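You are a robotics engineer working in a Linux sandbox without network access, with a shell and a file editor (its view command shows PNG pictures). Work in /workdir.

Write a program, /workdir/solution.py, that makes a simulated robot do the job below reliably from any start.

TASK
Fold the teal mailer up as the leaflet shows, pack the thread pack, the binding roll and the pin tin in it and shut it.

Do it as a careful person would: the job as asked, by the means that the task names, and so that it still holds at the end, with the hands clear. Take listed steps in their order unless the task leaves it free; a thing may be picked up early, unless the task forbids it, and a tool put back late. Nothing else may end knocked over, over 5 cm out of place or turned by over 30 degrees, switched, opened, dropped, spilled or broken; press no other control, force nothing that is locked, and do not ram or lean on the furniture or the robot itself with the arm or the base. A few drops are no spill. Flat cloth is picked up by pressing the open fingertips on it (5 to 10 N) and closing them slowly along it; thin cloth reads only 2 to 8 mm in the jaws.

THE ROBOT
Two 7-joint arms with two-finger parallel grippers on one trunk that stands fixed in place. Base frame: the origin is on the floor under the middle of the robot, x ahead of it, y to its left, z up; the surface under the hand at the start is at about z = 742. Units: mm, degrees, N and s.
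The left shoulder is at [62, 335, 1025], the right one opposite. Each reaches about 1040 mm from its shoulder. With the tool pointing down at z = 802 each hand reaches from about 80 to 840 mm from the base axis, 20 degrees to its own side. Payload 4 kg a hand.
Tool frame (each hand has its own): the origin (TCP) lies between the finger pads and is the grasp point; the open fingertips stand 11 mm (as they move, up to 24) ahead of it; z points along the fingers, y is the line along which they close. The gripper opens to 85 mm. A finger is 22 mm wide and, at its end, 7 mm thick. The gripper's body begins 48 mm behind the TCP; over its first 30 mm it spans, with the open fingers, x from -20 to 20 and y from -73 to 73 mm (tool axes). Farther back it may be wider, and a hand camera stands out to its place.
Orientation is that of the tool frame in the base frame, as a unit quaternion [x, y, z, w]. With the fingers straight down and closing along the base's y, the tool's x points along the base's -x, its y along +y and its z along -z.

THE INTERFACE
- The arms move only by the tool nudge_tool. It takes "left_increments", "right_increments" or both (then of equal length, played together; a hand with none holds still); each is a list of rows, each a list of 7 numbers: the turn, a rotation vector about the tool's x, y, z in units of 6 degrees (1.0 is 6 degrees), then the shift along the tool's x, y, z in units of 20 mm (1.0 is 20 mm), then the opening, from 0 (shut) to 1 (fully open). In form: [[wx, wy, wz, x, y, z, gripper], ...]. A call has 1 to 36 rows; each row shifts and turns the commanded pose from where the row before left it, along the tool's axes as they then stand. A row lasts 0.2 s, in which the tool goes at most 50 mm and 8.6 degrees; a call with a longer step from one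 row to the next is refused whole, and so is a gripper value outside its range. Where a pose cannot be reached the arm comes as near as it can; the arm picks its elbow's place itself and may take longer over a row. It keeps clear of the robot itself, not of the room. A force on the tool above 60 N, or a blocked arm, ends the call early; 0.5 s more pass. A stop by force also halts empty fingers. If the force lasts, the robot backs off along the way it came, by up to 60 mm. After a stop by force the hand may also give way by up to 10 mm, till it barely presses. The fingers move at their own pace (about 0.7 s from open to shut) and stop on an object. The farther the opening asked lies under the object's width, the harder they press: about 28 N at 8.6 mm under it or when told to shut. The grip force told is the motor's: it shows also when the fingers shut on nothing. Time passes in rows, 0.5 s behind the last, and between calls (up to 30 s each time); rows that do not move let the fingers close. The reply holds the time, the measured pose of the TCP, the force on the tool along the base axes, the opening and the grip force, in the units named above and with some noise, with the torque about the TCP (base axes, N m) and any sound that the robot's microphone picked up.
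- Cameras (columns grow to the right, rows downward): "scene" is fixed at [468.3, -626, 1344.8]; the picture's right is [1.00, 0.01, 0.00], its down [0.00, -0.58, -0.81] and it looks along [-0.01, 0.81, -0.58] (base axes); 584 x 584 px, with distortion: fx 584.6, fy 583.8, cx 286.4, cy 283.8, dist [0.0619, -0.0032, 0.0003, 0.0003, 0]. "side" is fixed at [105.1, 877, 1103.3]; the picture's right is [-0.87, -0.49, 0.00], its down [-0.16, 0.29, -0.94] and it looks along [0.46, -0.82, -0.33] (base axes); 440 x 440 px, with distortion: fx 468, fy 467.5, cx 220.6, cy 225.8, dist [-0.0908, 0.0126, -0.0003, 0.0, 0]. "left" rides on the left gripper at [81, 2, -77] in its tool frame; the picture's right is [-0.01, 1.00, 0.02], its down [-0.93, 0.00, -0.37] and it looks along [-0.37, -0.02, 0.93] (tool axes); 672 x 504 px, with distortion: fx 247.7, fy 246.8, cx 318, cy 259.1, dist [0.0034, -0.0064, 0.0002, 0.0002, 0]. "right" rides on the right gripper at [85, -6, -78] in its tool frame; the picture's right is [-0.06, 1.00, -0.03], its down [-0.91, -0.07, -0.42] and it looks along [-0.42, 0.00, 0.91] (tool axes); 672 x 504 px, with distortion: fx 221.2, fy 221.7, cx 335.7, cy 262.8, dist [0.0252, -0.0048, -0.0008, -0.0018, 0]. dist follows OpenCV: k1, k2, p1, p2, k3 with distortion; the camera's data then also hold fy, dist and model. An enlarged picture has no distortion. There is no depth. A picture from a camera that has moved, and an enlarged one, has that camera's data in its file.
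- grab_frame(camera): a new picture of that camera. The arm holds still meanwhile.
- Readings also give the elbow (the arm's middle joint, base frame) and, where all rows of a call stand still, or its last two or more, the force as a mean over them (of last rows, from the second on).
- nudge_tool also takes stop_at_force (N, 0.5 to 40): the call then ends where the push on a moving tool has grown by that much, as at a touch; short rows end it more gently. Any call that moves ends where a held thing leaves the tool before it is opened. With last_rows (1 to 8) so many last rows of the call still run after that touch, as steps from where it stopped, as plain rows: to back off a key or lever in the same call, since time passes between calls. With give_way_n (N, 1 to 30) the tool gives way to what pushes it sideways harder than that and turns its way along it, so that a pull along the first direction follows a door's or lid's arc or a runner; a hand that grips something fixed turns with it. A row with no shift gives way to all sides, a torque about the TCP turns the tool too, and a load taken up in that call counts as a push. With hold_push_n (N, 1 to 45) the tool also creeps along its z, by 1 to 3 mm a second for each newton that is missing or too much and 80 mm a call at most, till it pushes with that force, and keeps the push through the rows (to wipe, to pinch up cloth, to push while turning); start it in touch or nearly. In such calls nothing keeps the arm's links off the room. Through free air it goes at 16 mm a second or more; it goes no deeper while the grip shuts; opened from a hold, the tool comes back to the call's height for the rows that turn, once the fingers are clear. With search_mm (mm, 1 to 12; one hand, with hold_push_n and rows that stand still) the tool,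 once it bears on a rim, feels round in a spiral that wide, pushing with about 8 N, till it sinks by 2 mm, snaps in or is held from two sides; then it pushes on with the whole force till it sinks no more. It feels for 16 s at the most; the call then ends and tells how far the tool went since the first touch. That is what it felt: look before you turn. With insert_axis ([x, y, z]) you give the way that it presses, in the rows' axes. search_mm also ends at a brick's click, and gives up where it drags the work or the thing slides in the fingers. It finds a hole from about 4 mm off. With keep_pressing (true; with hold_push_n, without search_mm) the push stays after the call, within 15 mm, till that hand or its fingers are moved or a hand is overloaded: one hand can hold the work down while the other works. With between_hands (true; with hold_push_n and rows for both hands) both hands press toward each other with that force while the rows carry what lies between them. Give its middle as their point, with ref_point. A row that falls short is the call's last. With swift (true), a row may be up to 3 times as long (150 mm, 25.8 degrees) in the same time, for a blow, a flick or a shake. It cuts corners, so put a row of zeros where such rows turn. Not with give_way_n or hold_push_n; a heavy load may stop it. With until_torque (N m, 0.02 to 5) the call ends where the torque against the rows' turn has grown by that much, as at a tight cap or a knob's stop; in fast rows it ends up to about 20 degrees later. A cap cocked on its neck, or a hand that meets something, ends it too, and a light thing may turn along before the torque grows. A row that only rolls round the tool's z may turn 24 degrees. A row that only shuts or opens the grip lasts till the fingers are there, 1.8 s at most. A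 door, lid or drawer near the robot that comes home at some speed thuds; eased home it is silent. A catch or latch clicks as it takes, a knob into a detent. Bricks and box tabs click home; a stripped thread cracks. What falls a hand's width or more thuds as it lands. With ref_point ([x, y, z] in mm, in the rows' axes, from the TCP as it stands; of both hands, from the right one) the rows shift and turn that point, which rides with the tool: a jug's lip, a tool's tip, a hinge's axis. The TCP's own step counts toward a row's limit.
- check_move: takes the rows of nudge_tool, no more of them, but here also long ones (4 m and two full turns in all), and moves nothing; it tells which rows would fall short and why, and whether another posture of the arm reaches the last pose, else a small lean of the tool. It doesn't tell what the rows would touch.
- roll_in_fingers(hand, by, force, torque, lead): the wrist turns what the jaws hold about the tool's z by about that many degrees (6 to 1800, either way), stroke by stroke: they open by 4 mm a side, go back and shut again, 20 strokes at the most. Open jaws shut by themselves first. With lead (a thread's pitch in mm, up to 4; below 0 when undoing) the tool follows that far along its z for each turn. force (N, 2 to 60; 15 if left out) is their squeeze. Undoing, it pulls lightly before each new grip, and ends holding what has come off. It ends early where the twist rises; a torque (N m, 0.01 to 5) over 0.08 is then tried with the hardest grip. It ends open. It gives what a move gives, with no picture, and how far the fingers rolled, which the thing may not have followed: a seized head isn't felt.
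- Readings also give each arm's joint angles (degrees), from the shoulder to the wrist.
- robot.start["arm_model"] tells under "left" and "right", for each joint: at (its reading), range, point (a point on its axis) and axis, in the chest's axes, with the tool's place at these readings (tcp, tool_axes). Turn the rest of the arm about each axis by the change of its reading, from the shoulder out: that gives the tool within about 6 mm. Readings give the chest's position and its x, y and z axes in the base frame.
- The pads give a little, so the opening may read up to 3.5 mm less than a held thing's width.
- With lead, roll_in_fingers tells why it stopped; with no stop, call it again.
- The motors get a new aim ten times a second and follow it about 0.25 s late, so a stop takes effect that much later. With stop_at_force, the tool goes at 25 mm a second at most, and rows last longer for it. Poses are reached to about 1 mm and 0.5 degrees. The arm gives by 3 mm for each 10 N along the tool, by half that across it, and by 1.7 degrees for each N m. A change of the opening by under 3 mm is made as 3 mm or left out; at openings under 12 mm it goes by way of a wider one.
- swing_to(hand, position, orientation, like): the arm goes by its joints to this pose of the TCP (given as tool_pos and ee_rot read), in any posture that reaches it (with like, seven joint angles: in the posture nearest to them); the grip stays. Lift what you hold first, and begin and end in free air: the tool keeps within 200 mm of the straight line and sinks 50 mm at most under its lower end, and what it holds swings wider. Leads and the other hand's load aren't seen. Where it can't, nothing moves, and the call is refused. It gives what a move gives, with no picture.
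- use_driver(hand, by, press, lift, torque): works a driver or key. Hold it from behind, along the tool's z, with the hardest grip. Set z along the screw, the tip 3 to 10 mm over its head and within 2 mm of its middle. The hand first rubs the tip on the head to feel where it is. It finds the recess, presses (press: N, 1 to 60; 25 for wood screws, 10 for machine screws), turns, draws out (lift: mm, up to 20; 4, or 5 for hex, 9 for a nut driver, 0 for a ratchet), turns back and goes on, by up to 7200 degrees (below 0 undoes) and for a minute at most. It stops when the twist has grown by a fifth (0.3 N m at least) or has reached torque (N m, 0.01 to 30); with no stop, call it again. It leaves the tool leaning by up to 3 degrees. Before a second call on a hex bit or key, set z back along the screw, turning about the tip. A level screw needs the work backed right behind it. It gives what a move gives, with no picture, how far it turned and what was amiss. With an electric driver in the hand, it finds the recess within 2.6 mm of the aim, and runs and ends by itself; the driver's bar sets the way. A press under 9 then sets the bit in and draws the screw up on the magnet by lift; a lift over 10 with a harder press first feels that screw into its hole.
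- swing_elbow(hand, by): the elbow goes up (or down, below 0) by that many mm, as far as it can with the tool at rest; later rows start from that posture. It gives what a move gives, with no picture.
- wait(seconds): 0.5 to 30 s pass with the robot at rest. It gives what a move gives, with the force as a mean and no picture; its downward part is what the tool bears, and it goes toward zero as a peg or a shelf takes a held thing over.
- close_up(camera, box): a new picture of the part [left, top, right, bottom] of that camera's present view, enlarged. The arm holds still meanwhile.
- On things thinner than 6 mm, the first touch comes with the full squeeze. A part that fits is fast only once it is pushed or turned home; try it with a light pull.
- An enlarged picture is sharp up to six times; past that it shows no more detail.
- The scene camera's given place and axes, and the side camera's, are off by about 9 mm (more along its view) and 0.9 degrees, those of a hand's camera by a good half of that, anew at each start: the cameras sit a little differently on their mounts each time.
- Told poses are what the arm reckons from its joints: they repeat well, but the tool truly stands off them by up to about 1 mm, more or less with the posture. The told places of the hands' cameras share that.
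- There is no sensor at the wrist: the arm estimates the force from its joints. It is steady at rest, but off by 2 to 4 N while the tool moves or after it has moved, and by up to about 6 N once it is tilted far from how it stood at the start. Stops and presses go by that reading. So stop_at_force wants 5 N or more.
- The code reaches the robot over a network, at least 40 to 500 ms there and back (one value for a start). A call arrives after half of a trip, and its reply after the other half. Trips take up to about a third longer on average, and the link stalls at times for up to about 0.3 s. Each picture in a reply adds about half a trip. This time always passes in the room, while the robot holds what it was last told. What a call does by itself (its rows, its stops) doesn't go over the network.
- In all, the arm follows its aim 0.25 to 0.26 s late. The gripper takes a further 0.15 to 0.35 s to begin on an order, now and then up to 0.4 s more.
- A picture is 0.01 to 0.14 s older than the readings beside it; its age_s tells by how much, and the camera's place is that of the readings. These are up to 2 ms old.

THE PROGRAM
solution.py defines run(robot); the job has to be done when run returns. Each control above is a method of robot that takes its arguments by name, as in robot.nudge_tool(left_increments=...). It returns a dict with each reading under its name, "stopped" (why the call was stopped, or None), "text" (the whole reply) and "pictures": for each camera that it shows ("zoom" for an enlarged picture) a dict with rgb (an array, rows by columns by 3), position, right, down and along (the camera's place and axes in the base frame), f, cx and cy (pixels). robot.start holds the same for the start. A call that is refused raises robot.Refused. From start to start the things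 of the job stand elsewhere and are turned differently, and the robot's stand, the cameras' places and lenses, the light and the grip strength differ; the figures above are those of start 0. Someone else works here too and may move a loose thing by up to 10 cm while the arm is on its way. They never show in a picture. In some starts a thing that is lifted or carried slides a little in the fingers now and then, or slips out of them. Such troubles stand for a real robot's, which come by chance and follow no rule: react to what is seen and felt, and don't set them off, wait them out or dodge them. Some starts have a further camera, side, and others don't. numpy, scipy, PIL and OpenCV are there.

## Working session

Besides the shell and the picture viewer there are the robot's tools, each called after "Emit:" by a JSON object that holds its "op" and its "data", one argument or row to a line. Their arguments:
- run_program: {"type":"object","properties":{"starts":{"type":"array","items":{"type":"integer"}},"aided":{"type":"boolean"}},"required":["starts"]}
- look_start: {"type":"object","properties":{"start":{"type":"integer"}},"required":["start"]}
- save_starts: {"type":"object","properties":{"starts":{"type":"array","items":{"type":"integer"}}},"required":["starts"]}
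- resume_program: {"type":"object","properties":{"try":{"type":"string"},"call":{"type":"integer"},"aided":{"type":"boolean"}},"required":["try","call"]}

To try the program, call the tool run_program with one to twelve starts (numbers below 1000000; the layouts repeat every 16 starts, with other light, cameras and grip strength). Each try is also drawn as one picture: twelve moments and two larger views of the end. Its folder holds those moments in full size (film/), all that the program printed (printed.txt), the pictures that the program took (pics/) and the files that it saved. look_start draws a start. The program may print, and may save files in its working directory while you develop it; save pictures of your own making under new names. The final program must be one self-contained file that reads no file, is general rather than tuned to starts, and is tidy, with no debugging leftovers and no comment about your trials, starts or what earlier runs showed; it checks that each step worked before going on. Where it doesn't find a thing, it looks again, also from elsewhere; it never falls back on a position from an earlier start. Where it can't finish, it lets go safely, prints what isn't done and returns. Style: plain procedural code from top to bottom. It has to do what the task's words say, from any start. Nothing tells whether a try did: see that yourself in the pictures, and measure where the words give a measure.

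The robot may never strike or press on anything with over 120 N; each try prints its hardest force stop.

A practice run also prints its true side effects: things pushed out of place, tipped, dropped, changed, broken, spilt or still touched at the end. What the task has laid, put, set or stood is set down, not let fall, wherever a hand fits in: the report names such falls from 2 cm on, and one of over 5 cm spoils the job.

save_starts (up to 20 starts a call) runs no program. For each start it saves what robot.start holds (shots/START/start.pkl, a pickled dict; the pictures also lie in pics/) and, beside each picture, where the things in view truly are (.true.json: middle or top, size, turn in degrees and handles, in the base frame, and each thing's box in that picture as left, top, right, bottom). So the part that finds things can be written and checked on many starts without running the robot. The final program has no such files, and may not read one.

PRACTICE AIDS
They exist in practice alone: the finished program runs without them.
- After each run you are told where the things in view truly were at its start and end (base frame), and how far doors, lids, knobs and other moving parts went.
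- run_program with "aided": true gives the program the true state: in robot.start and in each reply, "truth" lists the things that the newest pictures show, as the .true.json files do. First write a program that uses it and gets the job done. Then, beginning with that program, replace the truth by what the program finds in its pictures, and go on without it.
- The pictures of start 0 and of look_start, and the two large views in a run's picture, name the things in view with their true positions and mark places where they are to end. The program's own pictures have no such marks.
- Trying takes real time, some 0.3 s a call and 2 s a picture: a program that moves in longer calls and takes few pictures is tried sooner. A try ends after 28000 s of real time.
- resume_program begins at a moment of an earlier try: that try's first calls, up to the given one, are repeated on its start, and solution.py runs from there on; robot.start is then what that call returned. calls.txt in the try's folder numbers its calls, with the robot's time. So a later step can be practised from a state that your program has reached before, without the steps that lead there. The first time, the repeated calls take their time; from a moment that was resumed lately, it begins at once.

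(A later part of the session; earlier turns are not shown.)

```bash
cd /workdir && ls && wc -l src/*.py *.py
```

```text
__pycache__
cam.py
dev_truth.py
drun
dry.py
e1.py
kin.py
last
lg
lib.py
loc
mk
pics
runs
shots
sim.py
solution.py
src
st.py
st_old.py
start0
states
tr.py
  200 src/a_head.py
  285 src/c_fold.py
  108 src/e_lid.py
   13 cam.py
   53 dev_truth.py
   47 dry.py
    6 e1.py
   23 kin.py
  133 lib.py
  160 sim.py
  330 solution.py
  191 st.py
  102 st_old.py
   19 tr.py
 1670 total
```

```bash
cd /workdir && cat src/a_head.py
```

```text
"""Fold the teal mailer, pack the binding roll, the pin tin and the thread pack in it, and shut it.

Lengths are in mm, angles in degrees. Places on the mailer are given in its own frame:
the origin is on the table under the middle of its floor, u runs toward the lid,
v to the left and z up. A waypoint is (TCP, rotation, opening) in the base frame.
"""
from types import SimpleNamespace

import cv2
import numpy as np
from scipy.optimize import least_squares
from scipy.spatial.transform import Rotation

U, V, Z = np.eye(3)
HANDS = ('left', 'right')
SIDE = {'left': 1, 'right': -1}
OTHER = {'left': 'right', 'right': 'left'}
SHOULDER = {'left': np.array([62, 335, 1025.0]), 'right': np.array([62, -335, 1025.0])}
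HALF = 1.35  # half the thickness of the board
TRIES = 4

job = SimpleNamespace()  # the robot, its last readings and the poses it was last told
box = SimpleNamespace()  # the mailer as last seen: origin, yaw and the angle of each crease


class Trouble(Exception):
    """A step cannot go on as planned."""


def vec(*values):
    return np.array(values, float)


def cos(degrees):
    return np.cos(np.radians(degrees))


def sin(degrees):
    return np.sin(np.radians(degrees))


def unit(vectors):
    return vectors / (np.linalg.norm(vectors, axis=-1, keepdims=True) + 1e-12)


def about(axis, degrees):
    return Rotation.from_rotvec(axis * np.radians(degrees))


def bearing(direction):
    return np.degrees(np.arctan2(direction[1], direction[0]))


def to_base(points):
    return box.origin + about(Z, box.yaw).apply(points)


def to_box(points):
    return about(Z, -box.yaw).apply(points - box.origin)


# ---------------------------------------------------------------- moving the hands

def note(reply):
    """Keep the readings of a reply and count the clicks that it heard."""
    job.readings.update(reply)
    job.clicks += sum(line.count('click') for line in reply['text'].splitlines() if 'heard' in line)
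    return reply


def measured(hand):
    return (vec(*job.readings[hand + '_tool_pos']), Rotation.from_quat(job.readings[hand + '_ee_rot']),
            job.told[hand][2])


def push_on(hand):
    """The upward force on a hand."""
    return job.readings[hand + '_contact_force'][2]


def tips_ahead(width):
    """How far the fingertips stand ahead of the TCP at this opening."""
    return np.sqrt(57.5 ** 2 - (width / 2 - 5.5) ** 2) - 33


def pointing(along, camera_side):
    z = unit(along)
    x = unit(camera_side - z * (z @ camera_side))
    return Rotation.from_matrix(np.c_[x, np.cross(z, x), z])


def attitude(hand, back, out, spin):
    """A hand that leans toward the lid by `back` and to its own side by `out`.

    Its camera faces the lid at spin 0, the other hand at spin 90 and the front at spin 180.
    """
    up = unit(vec(np.tan(np.radians(back)), SIDE[hand] * np.tan(np.radians(out)), 1))
    lean = about(unit(np.cross(Z, up)), np.degrees(np.arccos(min(1, up[2]))))
    return lean * about(Z, -SIDE[hand] * spin) * about(U, 180)


def tips_at(point, turn, width=0, pad=None):
    """The waypoint with the fingertips' middle at a point of the mailer's frame.

    With `pad`, the tip of the pad that lies in that direction is put there instead.
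    """
    offset = vec(0, 0 if pad is None else np.sign(turn.apply(V) @ pad) * width / 2, tips_ahead(width))
    return to_base(vec(*point) - turn.apply(offset)), about(Z, box.yaw) * turn, width


def finger_extent(turn, direction):
    """How far the shut fingertips reach from their middle in a direction."""
    return np.abs(turn.inv().apply(direction)) @ vec(11, 7, 0)


def shifted(waypoint, by=(0, 0, 0), width=None):
    tcp, turn, old_width = waypoint
    return tcp + about(Z, box.yaw).apply(vec(*by)), turn, old_width if width is None else width


def swung(waypoint, pivot, axis, degrees):
    """A waypoint turned about a line of the mailer's frame."""
    turn, centre = about(about(Z, box.yaw).apply(axis), degrees), to_base(vec(*pivot))
    return centre + turn.apply(waypoint[0] - centre), turn * waypoint[1], waypoint[2]


def strain(hand, waypoints):
    """By how much the wrist would come too near to the shoulder or too far from it."""
    spans = [np.linalg.norm(tcp - turn.apply(310 * Z) - SHOULDER[hand]) for tcp, turn, _ in waypoints]
    return max(0, 275 - min(spans), max(spans) - 715)


def row_between(a, b):
    turn = np.degrees((a[1].inv() * b[1]).as_rotvec()) / 6
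    shift = a[1].inv().apply(b[0] - a[0]) / 20
    return [float(x) for x in (*turn, *shift, np.clip(b[2] / 85, 0, 1))]


def between(a, b, share):
    turn = Rotation.from_rotvec((a[1].inv() * b[1]).as_rotvec() * share)
    return a[0] + (b[0] - a[0]) * share, a[1] * turn, a[2] + (b[2] - a[2]) * share


def apart(a, b):
    return np.linalg.norm(a[0] - b[0]), np.degrees((a[1].inv() * b[1]).magnitude())


def move(step=35, **paths):
    """Take one hand or both through their waypoints, by at most `step` mm a row."""
    hands = list(paths)
    rows = [[job.told[hand] for hand in hands]]
    for goals in zip(*paths.values()):
        starts = rows[-1]
        count = int(np.ceil(max(1, np.max([apart(a, b) for a, b in zip(starts, goals)] / vec(step, 8)))))
        rows += [[between(a, b, (k + 1) / count) for a, b in zip(starts, goals)] for k in range(count)]
    rows = rows[1:]
    hitches = 0
    while rows:
        part = [[job.told[hand] for hand in hands]] + rows[:36]
        reply = note(job.robot.nudge_tool(**{
            hand + '_increments': [row_between(a[i], b[i]) for a, b in zip(part, part[1:])]
            for i, hand in enumerate(hands)}))
        job.told.update(zip(hands, part[-1]))
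        rows = rows[36:]
        if reply['stopped'] or 'out of reach' in reply['text']:
            job.told.update({hand: measured(hand) for hand in hands})
            gaps = [max(sum(apart(job.told[hand], pose)) for hand, pose in zip(hands, row)) for row in part]
            hitches += 1
            # Card that springs out from between the pads ends a call, but does no harm.
            harmless = 'left the tool' in reply['text'] or (not reply['stopped'] and gaps[-1] < 4)
            if not harmless or hitches > 5:
                raise Trouble(reply['stopped'] or 'a hand could not reach')
            rows = part[int(np.argmin(gaps)):] + rows if reply['stopped'] else rows


def travel(**paths):
    """Move through free air, and make sure that the hands stand where they were sent."""
    for _ in range(3):
        move(**paths)
        paths = {hand: path[-1:] for hand, path in paths.items()
                 if (apart(measured(hand), path[-1]) > vec(2, 1)).any()}
        if not paths:
            return
        job.told.update({hand: measured(hand) for hand in paths})


def set_jaws(hand, width):
    move(**{hand: [shifted(job.told[hand], width=width)] * 3})


def lookout(hand):
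    """The waypoint, clear of the mailer, from which a hand's camera sees all of it."""
    place = vec(max(box.origin[0] - 20, 400), box.origin[1] + SIDE[hand] * 230, box.origin[2] + 170)
    return place, attitude(hand, 0, 52, 90), 85


def clear_hands():
    travel(**{hand: [lookout(hand)] for hand in HANDS})
```

```bash
cd /workdir && cat src/c_fold.py
```

```text
# ---------------------------------------------------------------- holding the mailer

def press_down(hand, spot, turn, depth, height):
    """Pin the board to the table with both open fingertips, coming from `height` above it."""
    touch = tips_at((*spot, 2 * HALF + finger_extent(turn, Z)), turn, 85)
    along = turn.apply(Z)
    inward = -Z - 0.45 * along[2] * along * vec(1, 1, 0)  # the arm gives most along the tool
    travel(**{hand: [shifted(touch, height * Z), shifted(touch, 10 * Z)]})
    free = push_on(hand)
    move(step=5, **{hand: [touch, shifted(touch, depth * inward)]})
    if push_on(hand) - free < 10:
        raise Trouble('the board is not pinned down')


def lift_off(hand, height):
    move(**{hand: [shifted(job.told[hand], about(Z, -box.yaw).apply(measured(hand)[0] - job.told[hand][0]) + up * Z)
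                   for up in (0, 8, height)]})


def front_grip(hand, height=35, width=0, lean=0):
    """The waypoint with the front wall between the pads; the wall leans outward by `lean`."""
    return tips_at((-59 - height * sin(lean), SIDE[hand] * 45, HALF + height * cos(lean)),
                   attitude(hand, -lean, 0, 90), width)


def grip_front_wall(hand, lean=0):
    travel(**{hand: [front_grip(hand, 105, 60, lean)]})
    move(**{hand: [front_grip(hand, 35, 60, lean)] + [front_grip(hand, lean=lean)] * 3})
    if not 1 < job.readings[hand + '_width'] < 7:
        raise Trouble('the front wall is not in the jaws')


def release_front_wall(hand, lean=0):
    set_jaws(hand, 50)
    move(**{hand: [front_grip(hand, 90, 50, lean)]})


# ---------------------------------------------------------------- front and back wall

def on_wall(angle, inset=14):
    """Where, out from its crease and up, a fingertip bears on a wall that stands at `angle`."""
    if angle < 90:
        return 59.5 * cos(angle) + HALF * sin(angle), HALF + 59.5 * sin(angle) - inset
    return (59.5 - inset) * cos(angle) + HALF * sin(angle), HALF + (59.5 - inset) * sin(angle) - HALF * cos(angle)


def front_pad(out, up, width):
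    return tips_at((-59 - out, -25, up), attitude('right', -6, 0, 90), width, pad=-U)


def start_front_wall(attempt):
    """Push a pad against the edge of the flat front wall and lift it by that edge."""
    press_down('left', (14, -25), attitude('left', 32, 0, 0), 16, 120)
    locate()
    down, push = 6 + attempt, 14 + attempt
    path = [(67.5, 4), (66.5, -down), (60.5, -down), (59.5 - push / 2, -down)] + [(59.5 - push, -down)] * 2
    path += [(59.5 * cos(a) - np.interp(a, [20, 60], [push, 6]), 59.5 * sin(a) - np.interp(a, [0, 45], [0, 4]))
             for a in (0, 4, 8, 12, 16, 22, 30, 38, 46, 54, 62)]
    path += [(36, 47), (52, 32), (68, 20), (72, 70)]
    travel(right=[front_pad(67.5, 80, 51), front_pad(67.5, 15, 51)])
    move(right=[front_pad(out, up, 51) for out, up in path])
    lift_off('left', 90)


def fold_front_wall(attempt):
    """Fold the front wall far over, so that it springs back to nearly upright."""
    press_down('left', (115, -25), attitude('left', 15, 0, 0), 12, 120)
    locate()
    first = min(box.fold['front'] - 10, 60)
    angles = np.r_[np.arange(first, 155, 10), 165 + 2 * attempt]
    path = [front_pad(*on_wall(a, np.interp(a, [15, 60, 90], [13, 11, 14])), 34) for a in angles]
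    travel(right=[shifted(path[0], (-10, 0, 70)), shifted(path[0], (-10, 0, 2))])
    move(right=path)
    move(right=[front_pad(*on_wall(a), 34) for a in np.linspace(160, 60, 8)] + [front_pad(32, 90, 34)])
    lift_off('left', 90)


def under_wing(angle, slew, v=113, lift=0):
    """The left jaw round the left wing, with the lid at `angle`; `slew` swings the hand toward the lid's end."""
    normal = vec(-sin(angle), 0, cos(angle))
    slew *= min(1, angle / 80)
    along = -vec(sin(58) * sin(slew), sin(58) * cos(slew), cos(58))
    point = vec(59 + 118 * cos(angle), v, 118 * sin(angle)) + (lift + np.interp(angle, [0, 30], [9, 0])) * normal
    return tips_at(point, pointing(along, np.cross(normal, along)), 51, pad=-normal)


def pin_right_flap():
    turns = [about(Z, slew) * attitude('right', 0, out, 90) for out in (35, 27) for slew in (0, 10, 20, 28)]
    turn = min(turns, key=lambda t: strain('right', [tips_at((0, -190, z), t, 85) for z in (0, 60)]))
    travel(right=[tips_at((-20, -190, 110), turn, 85)])
    press_down('right', (0, -190), turn, 15, 60)


def raise_back_wall(attempt):
    """Tip the blank by its front wall, slip a finger under the left wing and swing the lid up by it."""
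    slew = min(range(0, 61, 5), key=lambda s: strain('left', [under_wing(a, s) for a in range(0, 136, 15)]))
    first = box.fold['back'] if box.fold['back'] > 10 else 0
    outside = [under_wing(first, slew, 200, 80), under_wing(first, slew, 160, 40), under_wing(first, slew, 152)]
    if first:
        travel(left=outside)
        move(left=[under_wing(first - 5, slew)])
    else:
        grip_front_wall('right', lean=8)
        locate('front')
        travel(left=outside)
        tipped = [swung(job.told['right'], (0, -160, 0), U, a) for a in (3, 5, 8.5 + attempt)]
        move(right=tipped)
        move(left=[under_wing(0, slew, 135), under_wing(0, slew)])
        move(right=tipped[::-1])
        release_front_wall('right', lean=8)
    turn = about(Z, -0.6 * max(0, box.yaw)) * attitude('right', -15, 0, 180)
    press_down('right', (-12, -20), turn, 12, 120)
    move(left=[under_wing(a, slew) for a in np.linspace(first + 10, 100, 10)])
    move(left=[under_wing(a, slew) for a in range(85, 24, -10)])
    lift_off('right', 100)
    pin_right_flap()
    move(left=[under_wing(a, slew) for a in range(35, 136, 10)])
    move(left=[under_wing(a, slew) for a in range(125, 50, -10)] + [under_wing(55, slew, 190)])
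    lift_off('right', 100)


def fold_back_wall(attempt):
    """Fold the back wall far over from behind, so that it springs back to nearly upright."""
    def behind(out, up, v=40):
        return tips_at((70 + out, v, up), attitude('left', 15, 15, 0))

    pin_right_flap()
    locate()
    approach = [behind(110, 110, 215), behind(125, 50, 130), behind(125, 46)]
    path = [behind(out, 46) for out in (70, 45, 25)]
    path += [behind(*on_wall(a, 13.5)) for a in np.linspace(80, 166 + 2 * attempt, 9)]
    travel(left=approach)
    move(left=path)
    move(left=(approach + path)[::-1])
    lift_off('right', 100)


def slide_mailer(attempt):
    """Slide the mailer by its front wall to the work place."""
    grip_front_wall('right', lean=8)
    locate('front')
    x, y, yaw = job.work_place
    goal = swung(job.told['right'], (0, 0, 0), Z, yaw - box.yaw)
    move(step=15, right=[shifted(goal, to_box(vec(x, y, box.origin[2])))])
    box.origin[:2], box.yaw = (x, y), yaw
    release_front_wall('right', lean=8)


def choose_work_place():
    """A place where both arms reach all round the mailer and its right flap keeps off the tray."""
    flap_end = np.c_[np.linspace(-60, 60, 5), np.full(5, -224)]
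    things = np.array([thing.middle for thing in job.things.values()])

    def cost(place):
        room = np.linalg.norm((place + flap_end)[:, None] - things, axis=2).min()
        return np.linalg.norm(place - vec(420, 210)) + 5 * max(0, 125 - room)

    return (*min((vec(x, y) for x in range(390, 451, 10) for y in range(190, 271, 10)), key=cost), 4)


def at_work_place():
    return np.linalg.norm(box.origin[:2] - job.work_place[:2]) < 30 and abs(box.yaw - job.work_place[2]) < 8


# ---------------------------------------------------------------- ears and side walls

def on_ear(hand, end, angle):
    """The shut fingertips behind an ear that stands at `angle`; `end` is 1 at the back, -1 at the front."""
    side = SIDE[hand]
    turn = attitude(hand, -5 * end, np.interp(angle, [30, 120], [40, 50]), 180)
    along, normal = vec(-end * sin(angle), side * cos(angle), 0), vec(-end * cos(angle), -side * sin(angle), 0)
    return tips_at(vec(end * 59, side * 94.6, 17) + 44 * along - (HALF + finger_extent(turn, normal)) * normal, turn)


def ear_is_in(name):
    return box.fold[name] > 84


def fold_ears(hand, attempt):
    """Fold the two ears of one side far in, while the other hand holds the front wall."""
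    side = SIDE[hand]
    grip_front_wall(OTHER[hand])
    locate('front')
    for end, name in ((1, hand + ' back ear'), (-1, hand + ' front ear')):
        if ear_is_in(name):
            continue
        peak = (168 if end > 0 else 160) + 5 * attempt
        turn = attitude(hand, -5 * end, 40, 180)
        travel(**{hand: [tips_at((end * 120, side * 195, 100), turn), tips_at((end * 120, side * 165, 30), turn)]})
        move(**{hand: [on_ear(hand, end, a) for a in np.r_[-42, np.linspace(-15, peak, 14)]]})
        move(**{hand: [on_ear(hand, end, a) for a in np.linspace(peak, 70, 7)]
                + [tips_at((end * 5, side * 160, 60), turn), tips_at((0, side * 190, 100), turn)]})
    release_front_wall(OTHER[hand])


def inner_pad(hand, v, z, out, width=0):
    """The pad that is nearer to the mailer's middle at (v, z) on the hand's own side."""
    return tips_at((-3, SIDE[hand] * v, z), attitude(hand, 0, out, 180), width, pad=-SIDE[hand] * V)


def raise_side_flap(hand):
    """Bring the outer wall upright and the inner wall over the ears. The other hand holds the front wall."""
    side, holder = SIDE[hand], OTHER[hand]
    angle = box.fold[hand + ' outer']
    if box.fold[hand + ' top'] + box.fold[hand + ' inner'] > 45:
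        def astride(z, a):
            return swung(inner_pad(hand, 62, z, 0, 44), (0, side * 98, 0), U, side * (a - 90))
        travel(**{hand: [astride(130, max(angle, 40))]})
        move(**{hand: [astride(52, a) for a in np.linspace(max(angle, 40), 92, 6)]})
        return
    if angle < 25:
        travel(**{hand: [inner_pad(hand, 240, 90, 48), inner_pad(hand, 235, 31, 48)]})
        tipped = [swung(job.told[holder], (0, -side * 100, 0), U, side * a) for a in (0, 4, 8, 11.5)]
        move(**{holder: tipped})
        move(**{hand: [inner_pad(hand, 220, 31, 48), inner_pad(hand, 203, 31, 48)]})
        move(**{holder: tipped[::-1]})
    else:
        travel(**{hand: [inner_pad(hand, 240, 90, 48), inner_pad(hand, 230, 40, 48)]})
    path = [inner_pad(hand, 98 + (110 - a / 9) * cos(a) + 8 * sin(a), (110 - a / 9) * sin(a),
                      np.interp(a, [50, 90], [48, 12])) for a in range(20, 91, 10)]
    path += [inner_pad(hand, *pose) for pose in ((95, 97, 8, 10), (82, 89, 4, 25), (72, 78, 0, 44), (66, 68, 0, 44))]
    move(**{hand: path})


def square_walls(hand):
    """Draw the front and back wall upright by pressing on the two ears of the hand's side."""
    def on_ears(z, width):
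        return tips_at((1.5, SIDE[hand] * 96, z), attitude(hand, 0.5, 3, 90), width)

    release_front_wall(hand)
    travel(**{hand: [on_ears(88, 85)]})
    move(**{hand: [on_ears(68, 85), on_ears(56, 85)]})
    move(**{hand: [on_ears(55, 76), on_ears(53, 67), on_ears(51, 58), on_ears(49, 48), on_ears(49, 48)]})


def roll_inner_wall(hand):
    """Wipe the inner wall down with one finger, pinch it to the outer wall and drag its tabs into the slots."""
    free = push_on(hand)
    move(**{hand: [inner_pad(hand, 66, z, 0, 44) for z in (52, 45, 35)]})
    if push_on(hand) - free > 18:
        raise Trouble('the inner wall does not roll in')
    move(**{hand: [inner_pad(hand, 66, 25, 0, 38), inner_pad(hand, 67, 16, 0, 34)]})
    move(**{hand: [inner_pad(hand, 100 - width, z, out, width) for width, z, out in
                   ((30, 13, 0), (27, 12, 0), (24, 12, 1), (21, 12, 2), (18, 12, 4), (15, 12.5, 4), (15, 12.5, 4))]})
    move(**{hand: [inner_pad(hand, 89.5, 15, 0, 10.5)] * 2 + [inner_pad(hand, 94.5, 17, 0, 0)] * 3})
    move(step=3, **{hand: [inner_pad(hand, 94.5, 1, 0, 0)]})
    lift_off(hand, 0)
    set_jaws(hand, 34)
    travel(**{hand: [tips_at((-3, SIDE[hand] * 94, 85), attitude(hand, 0, 0, 180), 34)]})


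def press_home(hand, spot, turn, heights, force):
    """Press on a spot with the shut fingertips, deeper and deeper, till the push reaches `force`."""
    travel(**{hand: [tips_at((*spot, z), turn) for z in (85, 85, 85, 72)]})
    free = push_on(hand)
    for z in heights:
        move(step=5, **{hand: [tips_at((*spot, z), turn)]})
        if push_on(hand) - free > force:
            break
    lift_off(hand, 50)


def fold_side(hand, attempt):
    """Fold one side wall up, roll it over the ears and click its tabs home."""
    holder = OTHER[hand]
    clicks = job.clicks
    grip_front_wall(holder)
    locate('front')
    if not side_is_rolled(hand):
        raise_side_flap(hand)
        if not side_is_rolled(holder):
            square_walls(holder)
        roll_inner_wall(hand)
    press_home(hand, (-3, SIDE[hand] * 93), attitude(hand, 0, 0, 180), (57, 53, 50), 16 + 4 * attempt)
    job.latched[hand] = job.clicks > clicks or attempt > 1
    if job.told[holder][2] == 0:
        release_front_wall(holder)
    else:
        lift_off(holder, 50)


def side_is_rolled(hand):
    return box.fold[hand + ' outer'] > 82 and box.fold[hand + ' top'] + box.fold[hand + ' inner'] > 160
```

```bash
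cd /workdir && cat src/e_lid.py; cat dev_truth.py; cat drun; cat dry.py
```

```text
# ---------------------------------------------------------------- wings, tuck flap and lid

def on_tuck(lid, tuck, depth, v, lift=0):
    """The point of the tuck flap that lies `depth` from its crease and `lift` off its outer face."""
    crease = vec(59 - 114.5 * sin(lid), v, 59 + HALF + 114.5 * cos(lid))
    return crease + depth * vec(-sin(lid + tuck), 0, cos(lid + tuck)) + lift * vec(cos(lid + tuck), 0, sin(lid + tuck))


def tuck_grip(hand, lid, tuck, width=0, off=0):
    """The waypoint with a corner of the tuck flap between the pads, or drawn back from it by `off`."""
    rise, depth = (55, 22) if hand == 'left' else (28, 30)
    along, outward = vec(-sin(lid + tuck), 0, cos(lid + tuck)), SIDE[hand] * V
    back = cos(rise) * outward + sin(rise) * along
    return tips_at(on_tuck(lid, tuck, depth, SIDE[hand] * 55) + off * back, pointing(-back, along), width)


def lid_angles():
    """How far the lid leans forward from upright, and how far the tuck flap is folded."""
    return box.fold['lid'] + box.fold['back'] - 90, box.fold['tuck']


def grip_tuck(hand):
    lid, tuck = lid_angles()
    travel(**{hand: [tuck_grip(hand, lid, tuck, 50, 110), tuck_grip(hand, lid, tuck, 50, 60)]})
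    move(**{hand: [tuck_grip(hand, lid, tuck, 50)] + [tuck_grip(hand, lid, tuck)] * 3})
    if not 1 < job.readings[hand + '_width'] < 7:
        raise Trouble('the tuck flap is not in the jaws')


def release_tuck(hand):
    set_jaws(hand, 34)
    tcp, turn, width = job.told[hand]
    move(**{hand: [(tcp - turn.apply(100 * Z), turn, width)]})


def wing_is_in(hand):
    return box.fold[hand + ' wing'] > 87


def fold_wing(hand, attempt):
    """Sweep a wing round with one finger and pinch it against the lid, while the other hand holds the tuck flap."""
    def jaw(out, forward, width=32, z=120):
        return tips_at((59 - forward, SIDE[hand] * (94 + out), z), attitude(hand, 0, 50, 90), width, pad=-U)

    grip_tuck(OTHER[hand])
    move(**{OTHER[hand]: [tuck_grip(OTHER[hand], 0, 0)]})
    locate('lid', 'tuck')
    job.pinch -= np.clip(0.6 * (90 - box.fold[hand + ' wing']), 1, 4) if box.fold[hand + ' wing'] > 70 else 0
    travel(**{hand: [jaw(85, -25, z=160), jaw(85, -25)]})
    move(**{hand: [jaw(*at) for at in ((36, -25), (36, -10), (35, 3), (28, 15), (16, 23), (0, 27), (-20, 27), (-32, 27))]})
    move(**{hand: [jaw(-36, 20, 24)] + [jaw(-36, job.pinch - HALF, job.pinch)] * 3})
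    set_jaws(hand, 32)
    move(**{hand: [jaw(-30, 27), jaw(30, 27), jaw(70, 27, z=140)]})
    release_tuck(OTHER[hand])


def backing(z, off=0):
    """The open left fingers against the outside of the back wall."""
    return tips_at((67.5 + HALF + off, 15, z), about(U, -12) * attitude('left', 30, 0, 0), 85)


def way_behind():
    return [tips_at((130, 190, 150), attitude('left', 15, 25, 45), 85), backing(120, 50), backing(40, 12)]


def fold_tuck(attempt):
    """Roll the tuck flap over and bend the lid part of the way down. The flap keeps enough spring to hold the lid shut."""
    travel(left=way_behind())
    move(left=[backing(40)])
    locate()
    grip_tuck('right')
    poses = [(0, tuck) for tuck in np.linspace(box.fold['tuck'], 100 + 3 * attempt, 11)]
    poses += [(5, 85), (15, 72), (25, 62), (35, 52), (45, 45), (55, 38), (45, 42), (35, 46), (25, 50)]
    move(right=[tuck_grip('right', *pose) for pose in poses])
    release_tuck('right')
    move(left=way_behind()[::-1])


def shut_lid(attempt):
    """Steer the tuck flap in behind the front wall with one finger while the other finger brings the lid down."""
    turn = attitude('right', -12, 0, 90)

    def steering(lid, tuck, width=60):
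        return tips_at(on_tuck(lid, tuck, 31, -15, HALF), turn, width, pad=-U)

    def on_lid(lid, width):
        return tips_at((59 - 56 * sin(lid), -15, 61.7 + 56 * cos(lid)), turn, width, pad=U)

    travel(left=way_behind())
    move(left=[backing(40)])
    locate()
    lid, tuck = lid_angles()
    path = [steering(lid, tuck, 42), steering(lid + 1, 70, 42), steering(lid + 3, 88, 48)]
    path += [steering(max(a, min(lid + 3, 46)), b + 3 * attempt) for a, b in
             ((33, 98), (40, 108), (46, 117), (52, 122), (57, 122), (62, 121), (67, 116))]
    travel(right=[shifted(path[0], (0, -150, 40)), shifted(path[0], 25 * Z)])
    move(step=10, right=path + [steering(71, 107)])
    move(right=[on_lid(72, 66), on_lid(72, 72), on_lid(73, 78), on_lid(73, 78)])
    move(right=[on_lid(a, 78) for a in (78, 82, 86, 89)])
    lift_off('right', 110)
    move(left=way_behind()[::-1])


def press_lid(attempt):
    press_home('right', (-42, 0), attitude('right', 0, 0, 90), (61, 58, 55), 7)
    job.lid_pressed = True


# ---- dev: truth instead of vision
import builtins,pickle
np.set_printoptions(precision=1,suppress=True,linewidth=200)
LONG={'front':'front wall','back':'back wall','lid':'lid','tuck':'tuck flap'}
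for _h in HANDS:LONG.update({_h+' front ear':_h+' front ear',_h+' back ear':_h+' back ear',_h+' outer':_h+' outer wall',_h+' top':_h+' wall top',_h+' inner':_h+' inner wall',_h+' wing':_h+' lid wing'})
SHORT={k:(k[0].upper() if k in('front','back') else k if ' ' not in k else ''.join(w[0] for w in k.split())) for k in LONG}
D=SimpleNamespace(T={},age={},shown={},stage='',n=0,rec=False,verbose=True,hands=HANDS)
LOCAL=lambda:type(job.robot).__name__=='Sim'
def log(*a):
    if not D.verbose:return
    if LOCAL():return builtins.print(*a)
    with open('log.txt','a') as f: builtins.print(*a,file=f)
_note=note
def note(r):
    for t in r.get('truth',[]):D.T[t['name']]=t;D.age[t['name']]=0
    for t in r.get('truth',[]):
        if t['name'].endswith(' ear') and 'axis' in t and hasattr(box,'yaw'):
            a=about(Z,-D.T['teal mailer']['yaw']-90).apply(t['axis']);k='front' if 'front' in t['name'] else 'back';n=f'teal mailer {k} wall'
            if abs(a[2])>0.2 and D.age.get(n,1):
                a*=np.sign(a[2]);D.T[n]={'now':np.degrees(np.arctan2(a[2],a[0]*(1 if k=='back' else -1)))};D.age[n]=0.5
    extra=[l for l in r['text'].split('\n') if l and not l.startswith(('clock','left_','right_','chest','stops so far','left joints','right joints','picture','Picture'))]
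    if extra and not r.get('pictures'): log('   !',[e.replace('hand out of reach, approached as far as the arm can','OOR')[:110] for e in extra])
    return _note(r)
def true_state():
    t=D.T['teal mailer'];a=[(bearing(q['axis'])-t['yaw']+45)%90-45 for n,q in D.T.items() if 'axis' in q and D.age[n]==0 and abs(q['axis'][2])<0.02 and 'wall' in n]
    return vec(*t['centre'][:2],t['foot_top_z'][0]),t['yaw']+90+(np.mean(a) if a else 0),{k:D.T.get('teal mailer '+n,{}).get('now',0) for k,n in LONG.items()}
def rep(tag=''):
    o,yaw,f=true_state();now={SHORT[k]:v for k,v in f.items()};now.update(x=o[0],y=o[1],yaw=yaw,tilt=D.T['teal mailer'].get('tilt',0))
    ch={k:v for k,v in now.items() if abs(v-D.shown.get(k,0))>1.9};D.shown.update(ch);i=lambda v:','.join(f'{x:.0f}' for x in v+0.01);R=job.readings
    s=[f"{h[0]}[{i(to_box(measured(h)[0]+measured(h)[1].apply(Z*tips_ahead(R[h+'_width']))))}] f[{i(about(Z,-box.yaw).apply(R[h+'_contact_force']))}] w{R[h+'_width']:.0f}" for h in D.hands if ch or np.linalg.norm(R[h+'_contact_force'])>8]
    if s:log(tag,f"t{R['clock']:.0f}",*s[:1 if len(s)==1 else 0],'|',*[f'{k}={v:.0f}' for k,v in ch.items()])
_move=move
def move(step=35,**paths):
    import sys
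    for k in D.age:D.age[k]+=1
    _move(step=step,**paths);D.hands=list(paths);f=sys._getframe(1)
    if f.f_code.co_name!='travel' and getattr(D,'watch',0) and not LOCAL():note(job.robot.wait(seconds=0.5))
    rep(f.f_code.co_name[:12])
def record(tag):
    if LOCAL():return
    if D.rec:ps={c:note(job.robot.grab_frame(camera=c))['pictures'][c] for c in HANDS}
    note(job.robot.wait(seconds=0.5))
    if not D.rec:return
    for p in ps.values():p['png']=cv2.imencode('.png',p.pop('rgb'))[1]
    D.n+=1;pickle.dump(dict(tag=f'{D.stage} {tag}',pics=ps,st={k:v for k,v in job.readings.items() if k not in('pictures','truth','arm_model')},T=D.T,age=D.age,state=true_state()),open(f'rec{D.n:02d}.pkl','wb'))
def true_locate(*moved):
    record(','.join(moved));box.origin,box.yaw,box.fold=true_state();rep('locate')
def dev_init(robot):
    job.robot=robot;job.readings={};job.clicks=0;job.latched={h:False for h in HANDS};job.pinch=15.5;job.lid_pressed=False;job.packed={};job.things={}
    v=D.verbose;D.verbose=0;note(robot.start);note(robot.wait(seconds=0.5));D.verbose=v
    job.told={h:(0,0,round(job.readings[h+'_width'])) for h in HANDS};job.told={h:measured(h) for h in HANDS}
    if LOCAL():job.told={h:(v[0],v[1],v[2]*85) for h,v in robot.cmd.items()}
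    box.origin,box.yaw,box.fold=true_state()
#!/usr/bin/env python3
import sys,os,glob
from dry import *
from multiprocessing import Pool
for f in ['src/a_head.py','src/c_fold.py','src/e_lid.py','dev_truth.py']:exec(open(f).read())
D.verbose=0
def locate(*a):pass
def push_on(h):return 30*(job.told[h][0][2]<box.origin[2]+12 and job.told[h][2]==85)
_r=Sim.reply
def reply(s):
    r=_r(s)
    for h in HANDS:r[h+'_width']=max(3,r[h+'_width'])
    return r
Sim.reply=reply
def like(h,wp,sw):
    q=ik(h,[0,50,-30,90,0,50,60],wp[0],wp[1].as_matrix(),200)[0]
    for i in range(60):
        q[2]-=np.clip(sw-swivel(h,q),-8,8);q=ik(h,q,wp[0],wp[1].as_matrix())[0]
    return q
SW={'left':float(os.environ.get('SL',55)),'right':float(os.environ.get('SR',35))}
def one(L):
    r=Sim(L[:3],L[3]);dev_init(r);job.work_place=L[4] if len(L)>4 else (420,210,4)
    for h in HANDS:
        w=lookout(h);r.swing_to(h,w[0],w[1].as_quat(),like(h,w,SW[h]));job.told[h]=w
    st=[(start_front_wall,(),{'front':28}),(fold_front_wall,(),{'front':75}),(raise_back_wall,(),{'back':65}),(fold_back_wall,(),{'back':75}),(slide_mailer,(),{})]
    if len(L)>4:st+=[(fold_ears,('left',),{}),(fold_ears,('right',),{'back':89}),(fold_side,('right',),{'right outer':90,'right top':180}),(fold_side,('left',),{}),(fold_wing,('right',),{}),(fold_wing,('left',),{}),(fold_tuck,(),{'lid':25,'tuck':50}),(shut_lid,(),{}),(press_lid,(),{})]
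    out=''
    for f,a,ch in st:
        r.stage=f.__name__+''.join(x[0] for x in a);f(*a,0);clear_hands();box.fold.update(ch)
        bad={k:v for k,v in r.log[r.stage].items() if v<{'4':3,'7':10,'5':10}.get(k[1],10 if k=='gap' else 5)}
        if bad:out+=f" {r.stage}({' '.join(f'{k}:{v:.0f}' for k,v in bad.items())})"
    return f"{L} sw{[round(swivel(h,r.q[h])) for h in HANDS]} t{r.t:.0f}"+out
LAY=[(373,242,744,-3),(460,225,751,12),(508,198,750,28),(364,142,748,-8),(504,264,741,-5),(351,244,734,6),(410,214,743,22),(464,245,736,-23),(437,127,735,0),(362,111,751,-10),(420,277,751,5),(429,46,751,32)]
LAY+=[(round(x-83*cos(a)),round(y-83*sin(a)),742,a) for x in(435,585) for y in(90,285) for a in(-30,32)]
if len(sys.argv)>1:LAY=[(420,210,z,0,(x,y,a)) for x,y,a,z in eval(sys.argv[1])]
for s in Pool(os.cpu_count()).map(one,LAY):print(s)
"""kinematics-only stand-in for the robot"""
import numpy as np,pickle
from scipy.spatial.transform import Rotation as Rot
from kin import *
RG=np.array(M['left']['range'])
W=np.ones(7)
def ik(h,q,p,R,it=30):
    q=np.array(q,float)
    for i in range(it):
        P,X,t,Q=fk(h,q);e=np.r_[(p-t)/1000,Rot.from_matrix(R@Q.T).as_rotvec()*0.3]
        if np.linalg.norm(e)<2e-4:break
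        J=np.vstack([np.cross(X,t-P).T/1000,X.T*0.3]);w=W.copy()
        for k in range(3):
            dq=np.degrees(w*(J.T@np.linalg.solve(J*w@J.T+1e-4*np.eye(6),e)));bad=((q<=RG[:,0])&(dq<0))|((q>=RG[:,1])&(dq>0))
            if not bad.any():break
            w[bad]=0
        q=np.clip(q+dq*min(1,8/abs(dq).max()),RG[:,0],RG[:,1])
    return q,np.linalg.norm(e)*1000
class Refused(Exception):pass
class Sim:
    Refused=Refused
    def __init__(s,c,yaw,things=()):
        st=pickle.load(open('/workdir/shots/4/start.pkl','rb'));s.q={h:np.array(st[h+'_joint angles']) for h in M};s.c=np.array(c,float);s.yaw=yaw;s.things=list(things)
        s.cmd={h:[fk(h,s.q[h])[2],Rot.from_matrix(fk(h,s.q[h])[3]),1] for h in M};s.t=0;s.stage='';s.log={};s.start=s.reply()
    def reply(s):
        r={'clock':s.t,'stopped':None,'pictures':{},'text':'clock'}
        for h in M:
            p,R,g=s.cmd[h];r.update({h+'_tool_pos':p,h+'_ee_rot':R.as_quat(),h+'_width':g*85,h+'_contact_force':[0,0,0],h+'_finger_force':0,h+'_joint angles':s.q[h].round(),h+'_elbow':fk(h,s.q[h])[0][3]})
        r['truth']=[dict(name='teal mailer',centre=list(s.c),yaw=s.yaw-90,foot_top_z=[s.c[2]])]+s.things;return r
    def note(s,k,v):
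        L=s.log.setdefault(s.stage,{});L[k]=min(L.get(k,1e9),v)
    def check(s,hs):
        for h in hs:
            s.q[h],e=ik(h,s.q[h],s.cmd[h][0],s.cmd[h][1].as_matrix())
            for j,m in enumerate(np.minimum(s.q[h]-RG[:,0],RG[:,1]-s.q[h])):s.note(f'{h[0]}{j+1}',m-(e if m<0.1 else 0))
            c=chain(h,s.q[h])[12:];s.note(h[0]+'trunk',np.hypot(c[:,0],c[:,1]).min()-130)
        s.note('gap',gap(*s.q.values())[0]-112)
    def nudge_tool(s,**kw):
        rows={h:kw[h+'_increments'] for h in M if h+'_increments' in kw}
        for i in range(len(next(iter(rows.values())))):
            for h,r in rows.items():s.cmd[h]=[s.cmd[h][0]+s.cmd[h][1].apply(np.array(r[i][3:6])*20),s.cmd[h][1]*Rot.from_rotvec(np.radians(np.array(r[i][:3])*6)),r[i][6]]
            s.check(rows);s.t+=0.2
        s.t+=1;return s.reply()
    def wait(s,seconds):return s.reply()
    def snap(s):pass
    def swing_to(s,hand,position,orientation,like=None):
        s.cmd[hand][:2]=[np.array(position),Rot.from_quat(orientation)];s.q[hand]=ik(hand,like,s.cmd[hand][0],s.cmd[hand][1].as_matrix(),100)[0];return s.reply()
```

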